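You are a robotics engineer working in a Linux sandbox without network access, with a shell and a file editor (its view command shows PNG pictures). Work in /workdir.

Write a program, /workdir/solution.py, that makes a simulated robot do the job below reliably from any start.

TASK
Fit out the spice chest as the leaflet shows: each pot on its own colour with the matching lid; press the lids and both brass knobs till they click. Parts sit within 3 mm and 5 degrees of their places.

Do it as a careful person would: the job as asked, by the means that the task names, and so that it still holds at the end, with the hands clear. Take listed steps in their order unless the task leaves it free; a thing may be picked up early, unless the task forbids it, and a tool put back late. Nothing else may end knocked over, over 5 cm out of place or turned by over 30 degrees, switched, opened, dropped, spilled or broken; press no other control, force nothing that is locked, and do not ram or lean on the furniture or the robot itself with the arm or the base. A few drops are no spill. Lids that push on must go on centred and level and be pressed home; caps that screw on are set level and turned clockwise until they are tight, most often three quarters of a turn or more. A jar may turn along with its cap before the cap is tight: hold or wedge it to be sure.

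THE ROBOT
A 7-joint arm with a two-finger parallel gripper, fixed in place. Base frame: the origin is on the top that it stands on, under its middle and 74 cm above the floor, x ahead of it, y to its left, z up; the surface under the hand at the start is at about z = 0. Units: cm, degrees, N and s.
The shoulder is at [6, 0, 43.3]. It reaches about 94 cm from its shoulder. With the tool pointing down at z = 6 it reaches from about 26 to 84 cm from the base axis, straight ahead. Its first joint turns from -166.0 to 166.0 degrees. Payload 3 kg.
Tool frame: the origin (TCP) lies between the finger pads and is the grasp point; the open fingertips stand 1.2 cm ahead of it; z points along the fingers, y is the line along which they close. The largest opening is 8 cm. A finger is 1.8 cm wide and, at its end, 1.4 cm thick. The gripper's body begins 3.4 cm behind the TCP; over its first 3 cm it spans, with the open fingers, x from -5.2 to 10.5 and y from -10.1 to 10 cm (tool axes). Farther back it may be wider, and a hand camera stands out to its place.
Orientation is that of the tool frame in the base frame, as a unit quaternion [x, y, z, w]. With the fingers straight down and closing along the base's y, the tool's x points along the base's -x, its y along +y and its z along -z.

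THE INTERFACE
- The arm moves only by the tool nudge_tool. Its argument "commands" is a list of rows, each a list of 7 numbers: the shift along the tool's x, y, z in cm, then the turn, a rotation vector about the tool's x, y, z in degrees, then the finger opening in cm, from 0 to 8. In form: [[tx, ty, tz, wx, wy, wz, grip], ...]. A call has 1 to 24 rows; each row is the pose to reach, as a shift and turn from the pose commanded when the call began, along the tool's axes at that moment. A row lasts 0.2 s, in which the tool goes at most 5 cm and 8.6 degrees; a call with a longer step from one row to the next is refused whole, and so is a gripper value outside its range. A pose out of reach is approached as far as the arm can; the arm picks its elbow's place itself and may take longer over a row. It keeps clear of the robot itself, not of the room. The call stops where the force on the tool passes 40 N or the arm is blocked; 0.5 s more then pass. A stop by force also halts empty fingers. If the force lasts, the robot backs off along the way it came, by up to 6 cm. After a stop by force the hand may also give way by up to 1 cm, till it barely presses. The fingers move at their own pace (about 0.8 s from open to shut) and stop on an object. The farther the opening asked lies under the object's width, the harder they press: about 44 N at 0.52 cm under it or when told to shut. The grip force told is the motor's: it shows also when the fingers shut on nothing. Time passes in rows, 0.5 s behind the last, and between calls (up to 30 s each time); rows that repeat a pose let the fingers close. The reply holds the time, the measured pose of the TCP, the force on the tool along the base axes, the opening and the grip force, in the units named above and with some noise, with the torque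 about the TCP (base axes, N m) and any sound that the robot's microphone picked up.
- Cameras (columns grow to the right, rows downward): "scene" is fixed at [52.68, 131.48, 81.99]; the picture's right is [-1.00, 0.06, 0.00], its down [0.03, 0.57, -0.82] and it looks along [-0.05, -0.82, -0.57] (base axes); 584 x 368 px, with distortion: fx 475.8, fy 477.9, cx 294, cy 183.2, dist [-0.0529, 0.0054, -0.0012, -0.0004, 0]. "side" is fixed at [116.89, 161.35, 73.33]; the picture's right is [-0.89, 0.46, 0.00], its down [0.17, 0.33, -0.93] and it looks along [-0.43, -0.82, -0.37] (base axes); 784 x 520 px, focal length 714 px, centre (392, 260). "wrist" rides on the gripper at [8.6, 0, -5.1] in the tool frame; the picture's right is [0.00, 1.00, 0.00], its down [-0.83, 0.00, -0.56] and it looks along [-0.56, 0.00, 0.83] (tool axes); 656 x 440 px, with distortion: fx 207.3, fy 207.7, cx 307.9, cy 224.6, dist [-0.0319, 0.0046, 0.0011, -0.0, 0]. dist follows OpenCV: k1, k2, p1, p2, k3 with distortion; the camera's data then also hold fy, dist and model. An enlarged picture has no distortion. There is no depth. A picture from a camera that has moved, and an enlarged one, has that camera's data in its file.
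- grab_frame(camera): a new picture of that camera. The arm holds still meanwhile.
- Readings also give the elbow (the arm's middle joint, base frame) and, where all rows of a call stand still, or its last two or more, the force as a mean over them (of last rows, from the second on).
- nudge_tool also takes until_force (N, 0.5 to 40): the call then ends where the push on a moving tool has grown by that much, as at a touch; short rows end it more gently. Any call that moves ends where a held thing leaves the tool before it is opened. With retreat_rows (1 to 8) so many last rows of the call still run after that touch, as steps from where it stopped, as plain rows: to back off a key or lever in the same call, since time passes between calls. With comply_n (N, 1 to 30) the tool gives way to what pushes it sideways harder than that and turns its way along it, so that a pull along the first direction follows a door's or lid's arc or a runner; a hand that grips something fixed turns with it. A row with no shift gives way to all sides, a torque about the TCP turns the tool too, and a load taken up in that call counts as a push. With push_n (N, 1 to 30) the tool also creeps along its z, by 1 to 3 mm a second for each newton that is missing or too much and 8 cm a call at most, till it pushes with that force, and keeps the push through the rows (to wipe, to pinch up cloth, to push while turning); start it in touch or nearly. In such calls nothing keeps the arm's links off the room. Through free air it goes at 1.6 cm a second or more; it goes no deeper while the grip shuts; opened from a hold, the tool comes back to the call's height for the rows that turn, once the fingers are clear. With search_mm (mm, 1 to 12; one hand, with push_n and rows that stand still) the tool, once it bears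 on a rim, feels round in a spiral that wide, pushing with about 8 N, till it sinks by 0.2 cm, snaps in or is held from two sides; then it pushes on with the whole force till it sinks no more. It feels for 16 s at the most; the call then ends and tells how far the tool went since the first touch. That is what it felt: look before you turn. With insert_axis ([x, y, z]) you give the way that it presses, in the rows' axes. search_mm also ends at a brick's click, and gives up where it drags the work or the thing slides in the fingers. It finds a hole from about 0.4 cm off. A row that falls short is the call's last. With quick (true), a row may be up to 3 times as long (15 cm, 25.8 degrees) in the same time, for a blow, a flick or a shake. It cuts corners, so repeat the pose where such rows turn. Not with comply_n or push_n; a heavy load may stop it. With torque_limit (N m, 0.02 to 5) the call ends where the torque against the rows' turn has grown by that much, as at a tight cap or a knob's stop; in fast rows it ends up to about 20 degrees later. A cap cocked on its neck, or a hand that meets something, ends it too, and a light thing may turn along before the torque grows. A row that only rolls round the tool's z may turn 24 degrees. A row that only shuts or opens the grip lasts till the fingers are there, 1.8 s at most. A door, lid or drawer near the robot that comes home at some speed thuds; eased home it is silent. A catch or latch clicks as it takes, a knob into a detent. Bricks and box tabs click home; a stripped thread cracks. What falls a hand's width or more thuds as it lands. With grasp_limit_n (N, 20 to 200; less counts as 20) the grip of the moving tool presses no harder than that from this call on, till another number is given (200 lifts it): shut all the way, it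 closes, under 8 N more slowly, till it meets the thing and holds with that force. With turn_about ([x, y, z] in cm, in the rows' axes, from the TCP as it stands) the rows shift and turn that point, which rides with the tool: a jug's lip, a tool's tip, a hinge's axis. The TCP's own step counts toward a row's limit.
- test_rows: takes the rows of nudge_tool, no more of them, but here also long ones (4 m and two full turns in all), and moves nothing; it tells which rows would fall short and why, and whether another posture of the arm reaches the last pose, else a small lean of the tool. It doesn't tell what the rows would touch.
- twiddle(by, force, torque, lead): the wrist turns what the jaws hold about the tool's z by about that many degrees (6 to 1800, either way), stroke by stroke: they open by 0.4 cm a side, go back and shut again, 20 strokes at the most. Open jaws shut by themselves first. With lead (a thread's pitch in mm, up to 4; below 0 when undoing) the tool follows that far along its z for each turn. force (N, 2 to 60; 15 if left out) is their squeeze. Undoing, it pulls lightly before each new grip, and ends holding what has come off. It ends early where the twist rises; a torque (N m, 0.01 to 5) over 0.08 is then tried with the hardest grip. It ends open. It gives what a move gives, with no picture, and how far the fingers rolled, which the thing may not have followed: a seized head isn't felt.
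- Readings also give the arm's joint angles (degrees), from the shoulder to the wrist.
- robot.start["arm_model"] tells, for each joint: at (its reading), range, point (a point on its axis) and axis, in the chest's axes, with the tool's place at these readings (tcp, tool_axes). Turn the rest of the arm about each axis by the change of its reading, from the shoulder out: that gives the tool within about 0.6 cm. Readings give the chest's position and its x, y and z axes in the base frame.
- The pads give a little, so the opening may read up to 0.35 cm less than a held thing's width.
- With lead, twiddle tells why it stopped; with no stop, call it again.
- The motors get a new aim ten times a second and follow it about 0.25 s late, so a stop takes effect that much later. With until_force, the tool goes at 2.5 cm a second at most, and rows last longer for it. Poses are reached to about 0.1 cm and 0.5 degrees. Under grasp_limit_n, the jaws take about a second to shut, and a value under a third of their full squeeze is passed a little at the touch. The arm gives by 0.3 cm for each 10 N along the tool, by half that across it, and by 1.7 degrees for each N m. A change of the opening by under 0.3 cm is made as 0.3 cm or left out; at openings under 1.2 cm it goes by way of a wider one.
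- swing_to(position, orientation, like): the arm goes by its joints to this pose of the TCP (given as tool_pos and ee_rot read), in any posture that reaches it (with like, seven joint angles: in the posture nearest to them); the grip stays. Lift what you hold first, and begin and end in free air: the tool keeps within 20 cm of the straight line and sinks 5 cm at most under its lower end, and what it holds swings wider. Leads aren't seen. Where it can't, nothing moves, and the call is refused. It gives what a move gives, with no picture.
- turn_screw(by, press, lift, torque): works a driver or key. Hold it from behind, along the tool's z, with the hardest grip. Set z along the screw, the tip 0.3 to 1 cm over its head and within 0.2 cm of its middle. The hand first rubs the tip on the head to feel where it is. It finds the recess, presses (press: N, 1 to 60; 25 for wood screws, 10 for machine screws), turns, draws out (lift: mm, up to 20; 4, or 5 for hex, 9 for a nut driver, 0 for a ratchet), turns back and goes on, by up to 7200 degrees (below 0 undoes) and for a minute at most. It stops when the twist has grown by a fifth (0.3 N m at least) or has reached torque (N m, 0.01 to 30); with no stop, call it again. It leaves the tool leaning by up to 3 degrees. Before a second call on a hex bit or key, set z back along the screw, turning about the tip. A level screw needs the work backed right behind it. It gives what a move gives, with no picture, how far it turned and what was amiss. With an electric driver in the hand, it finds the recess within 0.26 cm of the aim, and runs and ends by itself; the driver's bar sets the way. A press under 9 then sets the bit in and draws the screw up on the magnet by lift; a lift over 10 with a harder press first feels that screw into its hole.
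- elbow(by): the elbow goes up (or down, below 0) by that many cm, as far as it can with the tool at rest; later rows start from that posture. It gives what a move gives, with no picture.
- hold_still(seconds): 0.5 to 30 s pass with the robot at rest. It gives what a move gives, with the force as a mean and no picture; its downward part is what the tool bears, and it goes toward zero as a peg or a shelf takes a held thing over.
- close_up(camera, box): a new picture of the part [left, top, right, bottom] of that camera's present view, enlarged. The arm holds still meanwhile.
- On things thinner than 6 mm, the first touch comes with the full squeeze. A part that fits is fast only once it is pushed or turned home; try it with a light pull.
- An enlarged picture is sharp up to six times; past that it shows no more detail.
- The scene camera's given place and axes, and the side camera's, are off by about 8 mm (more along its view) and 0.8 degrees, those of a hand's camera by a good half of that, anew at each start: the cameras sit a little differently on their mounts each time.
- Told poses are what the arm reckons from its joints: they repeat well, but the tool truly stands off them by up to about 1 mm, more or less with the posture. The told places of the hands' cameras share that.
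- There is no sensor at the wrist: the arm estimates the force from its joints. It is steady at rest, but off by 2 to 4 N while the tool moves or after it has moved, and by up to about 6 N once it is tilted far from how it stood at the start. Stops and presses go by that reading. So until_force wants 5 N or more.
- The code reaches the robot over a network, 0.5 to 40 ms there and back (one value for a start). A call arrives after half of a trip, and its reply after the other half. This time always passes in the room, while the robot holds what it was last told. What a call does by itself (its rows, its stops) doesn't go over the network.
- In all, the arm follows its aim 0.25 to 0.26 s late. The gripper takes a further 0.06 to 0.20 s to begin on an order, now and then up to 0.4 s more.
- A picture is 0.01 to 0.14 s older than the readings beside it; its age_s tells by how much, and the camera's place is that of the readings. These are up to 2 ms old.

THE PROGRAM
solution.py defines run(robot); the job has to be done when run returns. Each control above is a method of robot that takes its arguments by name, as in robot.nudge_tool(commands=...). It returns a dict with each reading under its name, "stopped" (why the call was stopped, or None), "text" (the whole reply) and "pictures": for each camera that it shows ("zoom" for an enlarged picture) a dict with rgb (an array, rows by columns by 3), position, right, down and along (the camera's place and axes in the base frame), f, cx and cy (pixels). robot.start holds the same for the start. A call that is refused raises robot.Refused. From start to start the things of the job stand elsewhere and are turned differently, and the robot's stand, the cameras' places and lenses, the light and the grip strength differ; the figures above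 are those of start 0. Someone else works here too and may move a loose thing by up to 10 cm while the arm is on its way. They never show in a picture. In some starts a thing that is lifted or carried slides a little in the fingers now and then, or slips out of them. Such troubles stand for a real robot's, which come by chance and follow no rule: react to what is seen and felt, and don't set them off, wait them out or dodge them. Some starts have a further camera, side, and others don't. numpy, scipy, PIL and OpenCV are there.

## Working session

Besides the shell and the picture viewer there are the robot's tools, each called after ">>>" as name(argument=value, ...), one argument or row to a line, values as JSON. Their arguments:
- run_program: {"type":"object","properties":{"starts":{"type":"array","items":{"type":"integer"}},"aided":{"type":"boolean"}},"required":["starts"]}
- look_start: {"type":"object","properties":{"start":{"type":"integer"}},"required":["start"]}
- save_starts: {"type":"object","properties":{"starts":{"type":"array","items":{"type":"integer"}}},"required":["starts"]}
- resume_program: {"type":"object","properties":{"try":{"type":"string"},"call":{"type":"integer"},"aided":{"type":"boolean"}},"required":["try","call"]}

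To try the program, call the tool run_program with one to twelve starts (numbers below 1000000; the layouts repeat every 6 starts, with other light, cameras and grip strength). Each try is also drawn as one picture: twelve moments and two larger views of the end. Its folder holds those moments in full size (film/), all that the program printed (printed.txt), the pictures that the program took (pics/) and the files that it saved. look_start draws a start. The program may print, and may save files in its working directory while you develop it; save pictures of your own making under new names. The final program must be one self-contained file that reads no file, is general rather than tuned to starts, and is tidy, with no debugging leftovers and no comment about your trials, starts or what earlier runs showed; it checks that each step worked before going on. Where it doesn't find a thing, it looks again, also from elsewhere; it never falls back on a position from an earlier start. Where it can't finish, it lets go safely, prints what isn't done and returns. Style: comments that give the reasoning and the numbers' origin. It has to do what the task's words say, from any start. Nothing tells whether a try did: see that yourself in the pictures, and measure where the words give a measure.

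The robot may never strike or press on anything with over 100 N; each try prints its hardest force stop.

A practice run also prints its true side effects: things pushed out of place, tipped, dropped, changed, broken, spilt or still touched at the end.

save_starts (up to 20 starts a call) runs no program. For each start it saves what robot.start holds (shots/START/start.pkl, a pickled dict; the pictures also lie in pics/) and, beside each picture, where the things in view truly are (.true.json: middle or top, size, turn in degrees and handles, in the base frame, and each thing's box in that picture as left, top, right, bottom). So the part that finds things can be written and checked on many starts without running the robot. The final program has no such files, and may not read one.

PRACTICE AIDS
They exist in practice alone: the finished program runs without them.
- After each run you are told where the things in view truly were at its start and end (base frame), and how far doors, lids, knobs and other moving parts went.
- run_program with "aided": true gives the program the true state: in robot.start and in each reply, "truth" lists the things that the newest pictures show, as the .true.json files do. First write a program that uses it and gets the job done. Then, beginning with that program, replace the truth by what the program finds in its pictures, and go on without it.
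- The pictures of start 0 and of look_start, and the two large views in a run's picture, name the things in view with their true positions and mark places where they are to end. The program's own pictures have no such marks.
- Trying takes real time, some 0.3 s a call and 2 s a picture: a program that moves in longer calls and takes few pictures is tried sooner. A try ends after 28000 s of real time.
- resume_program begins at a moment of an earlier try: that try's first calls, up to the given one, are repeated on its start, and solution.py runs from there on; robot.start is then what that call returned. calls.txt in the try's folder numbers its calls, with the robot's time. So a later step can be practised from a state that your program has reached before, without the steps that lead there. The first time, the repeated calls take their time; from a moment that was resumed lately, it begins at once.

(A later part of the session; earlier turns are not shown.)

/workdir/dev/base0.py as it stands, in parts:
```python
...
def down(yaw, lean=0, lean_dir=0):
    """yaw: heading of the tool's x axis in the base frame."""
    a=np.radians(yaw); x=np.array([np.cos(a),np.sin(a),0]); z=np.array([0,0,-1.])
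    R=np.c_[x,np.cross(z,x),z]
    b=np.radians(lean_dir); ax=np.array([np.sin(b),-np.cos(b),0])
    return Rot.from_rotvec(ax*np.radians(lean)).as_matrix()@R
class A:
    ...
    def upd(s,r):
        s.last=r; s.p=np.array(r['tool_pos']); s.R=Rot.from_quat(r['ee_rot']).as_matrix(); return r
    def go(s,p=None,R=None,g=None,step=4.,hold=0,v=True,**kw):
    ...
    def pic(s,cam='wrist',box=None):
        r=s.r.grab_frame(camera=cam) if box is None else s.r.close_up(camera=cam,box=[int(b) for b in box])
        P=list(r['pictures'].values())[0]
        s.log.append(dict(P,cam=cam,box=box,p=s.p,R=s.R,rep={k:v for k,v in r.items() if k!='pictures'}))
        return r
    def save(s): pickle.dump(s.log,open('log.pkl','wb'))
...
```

View /workdir/pics/a.png

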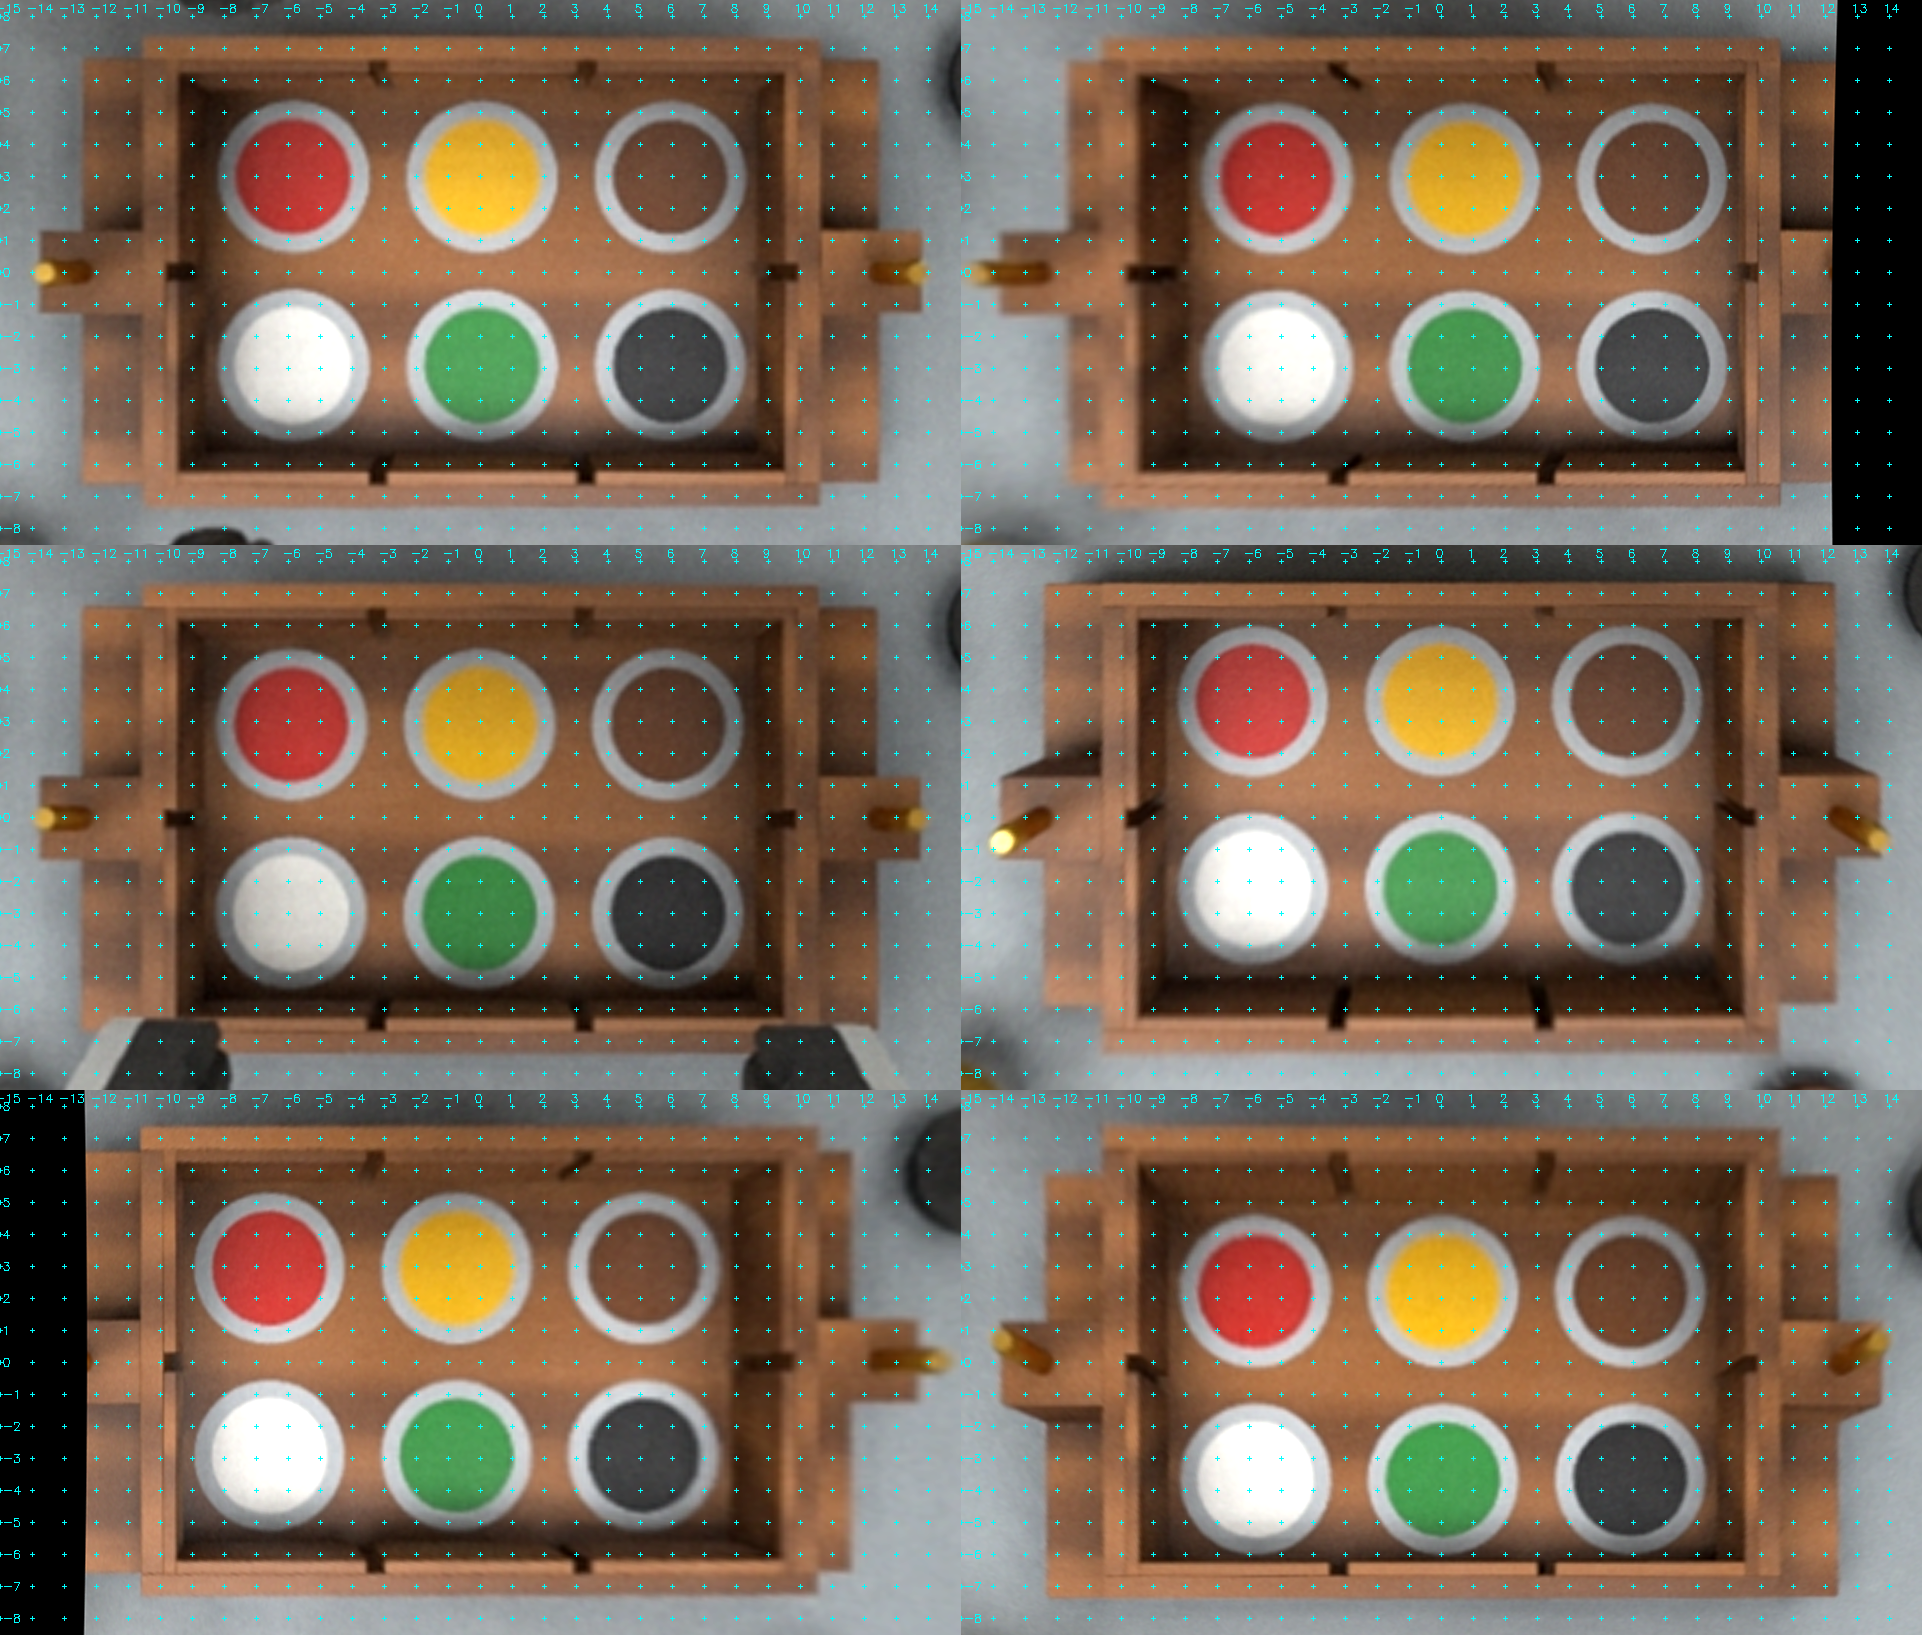

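```bash
cd /workdir; cat >> dev/base0.py <<'E'
class Kin:
    def __init__(s,start):
        m=start['arm_model']; c=np.array(start['chest position'])
        s.q0=np.array(m['at']); s.lim=np.array(m['range']); s.pt=np.array(m['point'])+c; s.ax=np.array(m['axis']); s.ax/=np.linalg.norm(s.ax,axis=1)[:,None]
        s.tcp=np.array(m['tcp'])+c; s.R=Rot.from_matrix(np.array(m['tool_axes']).T).as_matrix()
    def fk(s,q):
        R=np.eye(3);t=np.zeros(3);P=[];Ax=[]
        for r,p,a in zip(Rot.from_rotvec(s.ax*np.radians(q-s.q0)[:,None]).as_matrix(),s.pt,s.ax):
            P.append(R@p+t);Ax.append(R@a); t=t+R@(p-r@p); R=R@r
        return R@s.tcp+t,R@s.R,np.array(P),np.array(Ax)
    def ik(s,p,R):
        az=np.degrees(np.arctan2(p[1],p[0]-6)); yaw=np.degrees(np.arctan2(R[1,1],R[0,1]))-90
        q=np.array([az,20,0,120,0,40,(az-yaw+225)%360-225.])
        for i in range(60):
            a,Ra,P,Ax=s.fk(q); e=np.r_[p-a,20*Rot.from_matrix(R@Ra.T).as_rotvec()]
            if np.linalg.norm(e)<.02: return q
            J=np.r_[np.cross(Ax,a-P).T,20*Ax.T]*[1,1,.2,1,1,1,1]
            d=np.degrees(J.T@np.linalg.solve(J@J.T+1*np.eye(6),e))*[1,1,.2,1,1,1,1]
            q=np.clip(q+d*min(1,20/abs(d).max()),s.lim[:,0]+2,s.lim[:,1]-2)
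def swing(a,p,R):
    q=Kin(a.r.start).ik(np.array(p,float),R); t=time.time()
    try: r=a.upd(a.r.swing_to(position=[float(x) for x in p],orientation=Rot.from_matrix(R).as_quat().tolist(),**({} if q is None else dict(like=q.tolist()))))
    except a.r.Refused as e: print('refused',p,q,e); return
    print('swing',np.round(p,1),'err',(a.p-p).round(2),np.degrees(Rot.from_matrix(a.R@R.T).as_rotvec()).round(2),None if q is None else q.round(),r['joint angles'],r['stopped'],r['time_s'],round(time.time()-t,1)); return r
CAM=np.array([8.627,0,-5.066])
E
cat > dev/e2.py <<'E'
def run(robot):
    a=A(robot)
    S=robot.start['pictures']['scene']; c=S['position']-S['along']*S['position'][2]/S['along'][2]
    az=np.degrees(np.arctan2(c[1],c[0]-6)); print(c,az)
    a.go([a.p[0],a.p[1],38])
    for daz,r,z,lean in [(0,45,36,20),(10,62,28,34),(-8,33,24,12),(-35,36,30,15),(20,33,24,12)]:
        b=np.radians(az+daz); swing(a,[6+r*np.cos(b),r*np.sin(b),z],down(az+daz+180,lean,az+daz+180)); a.r.hold_still(seconds=.5); a.pic()
    a.save()
    b=np.radians(az); swing(a,[6+48*np.cos(b),48*np.sin(b),14],down(az+180))
    if robot.start['tool_pos'][0]==47.02 or 1:
        p0=a.p.copy();R0=a.R.copy()
        for row in [[0]*6,[.03,0,0,0,0,0]]+[[.03,0,0,0,0,0]]*3+[[-.03,0,0,0,0,0]]*4+[[0,.03,0,0,0,0]]*3+[[0,-.03,0,0,0,0]]*3+[[0,0,0,0,0,.1]]*4+[[0,0,0,0,0,-.1]]*5+[[0,0,.5,0,0,0]]*3+[[0,0,-.5,0,0,0]]*2:
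            r=a.upd(robot.nudge_tool(commands=[row+[8]]))
            print(row,(R0.T@(a.p-p0)).round(2),np.degrees(Rot.from_matrix(R0.T@a.R).as_rotvec()).round(2),r['force'])
    print('.\n'*1200)
E
cat dev/base0.py dev/e2.py > solution.py
```

```text
(no output)
```

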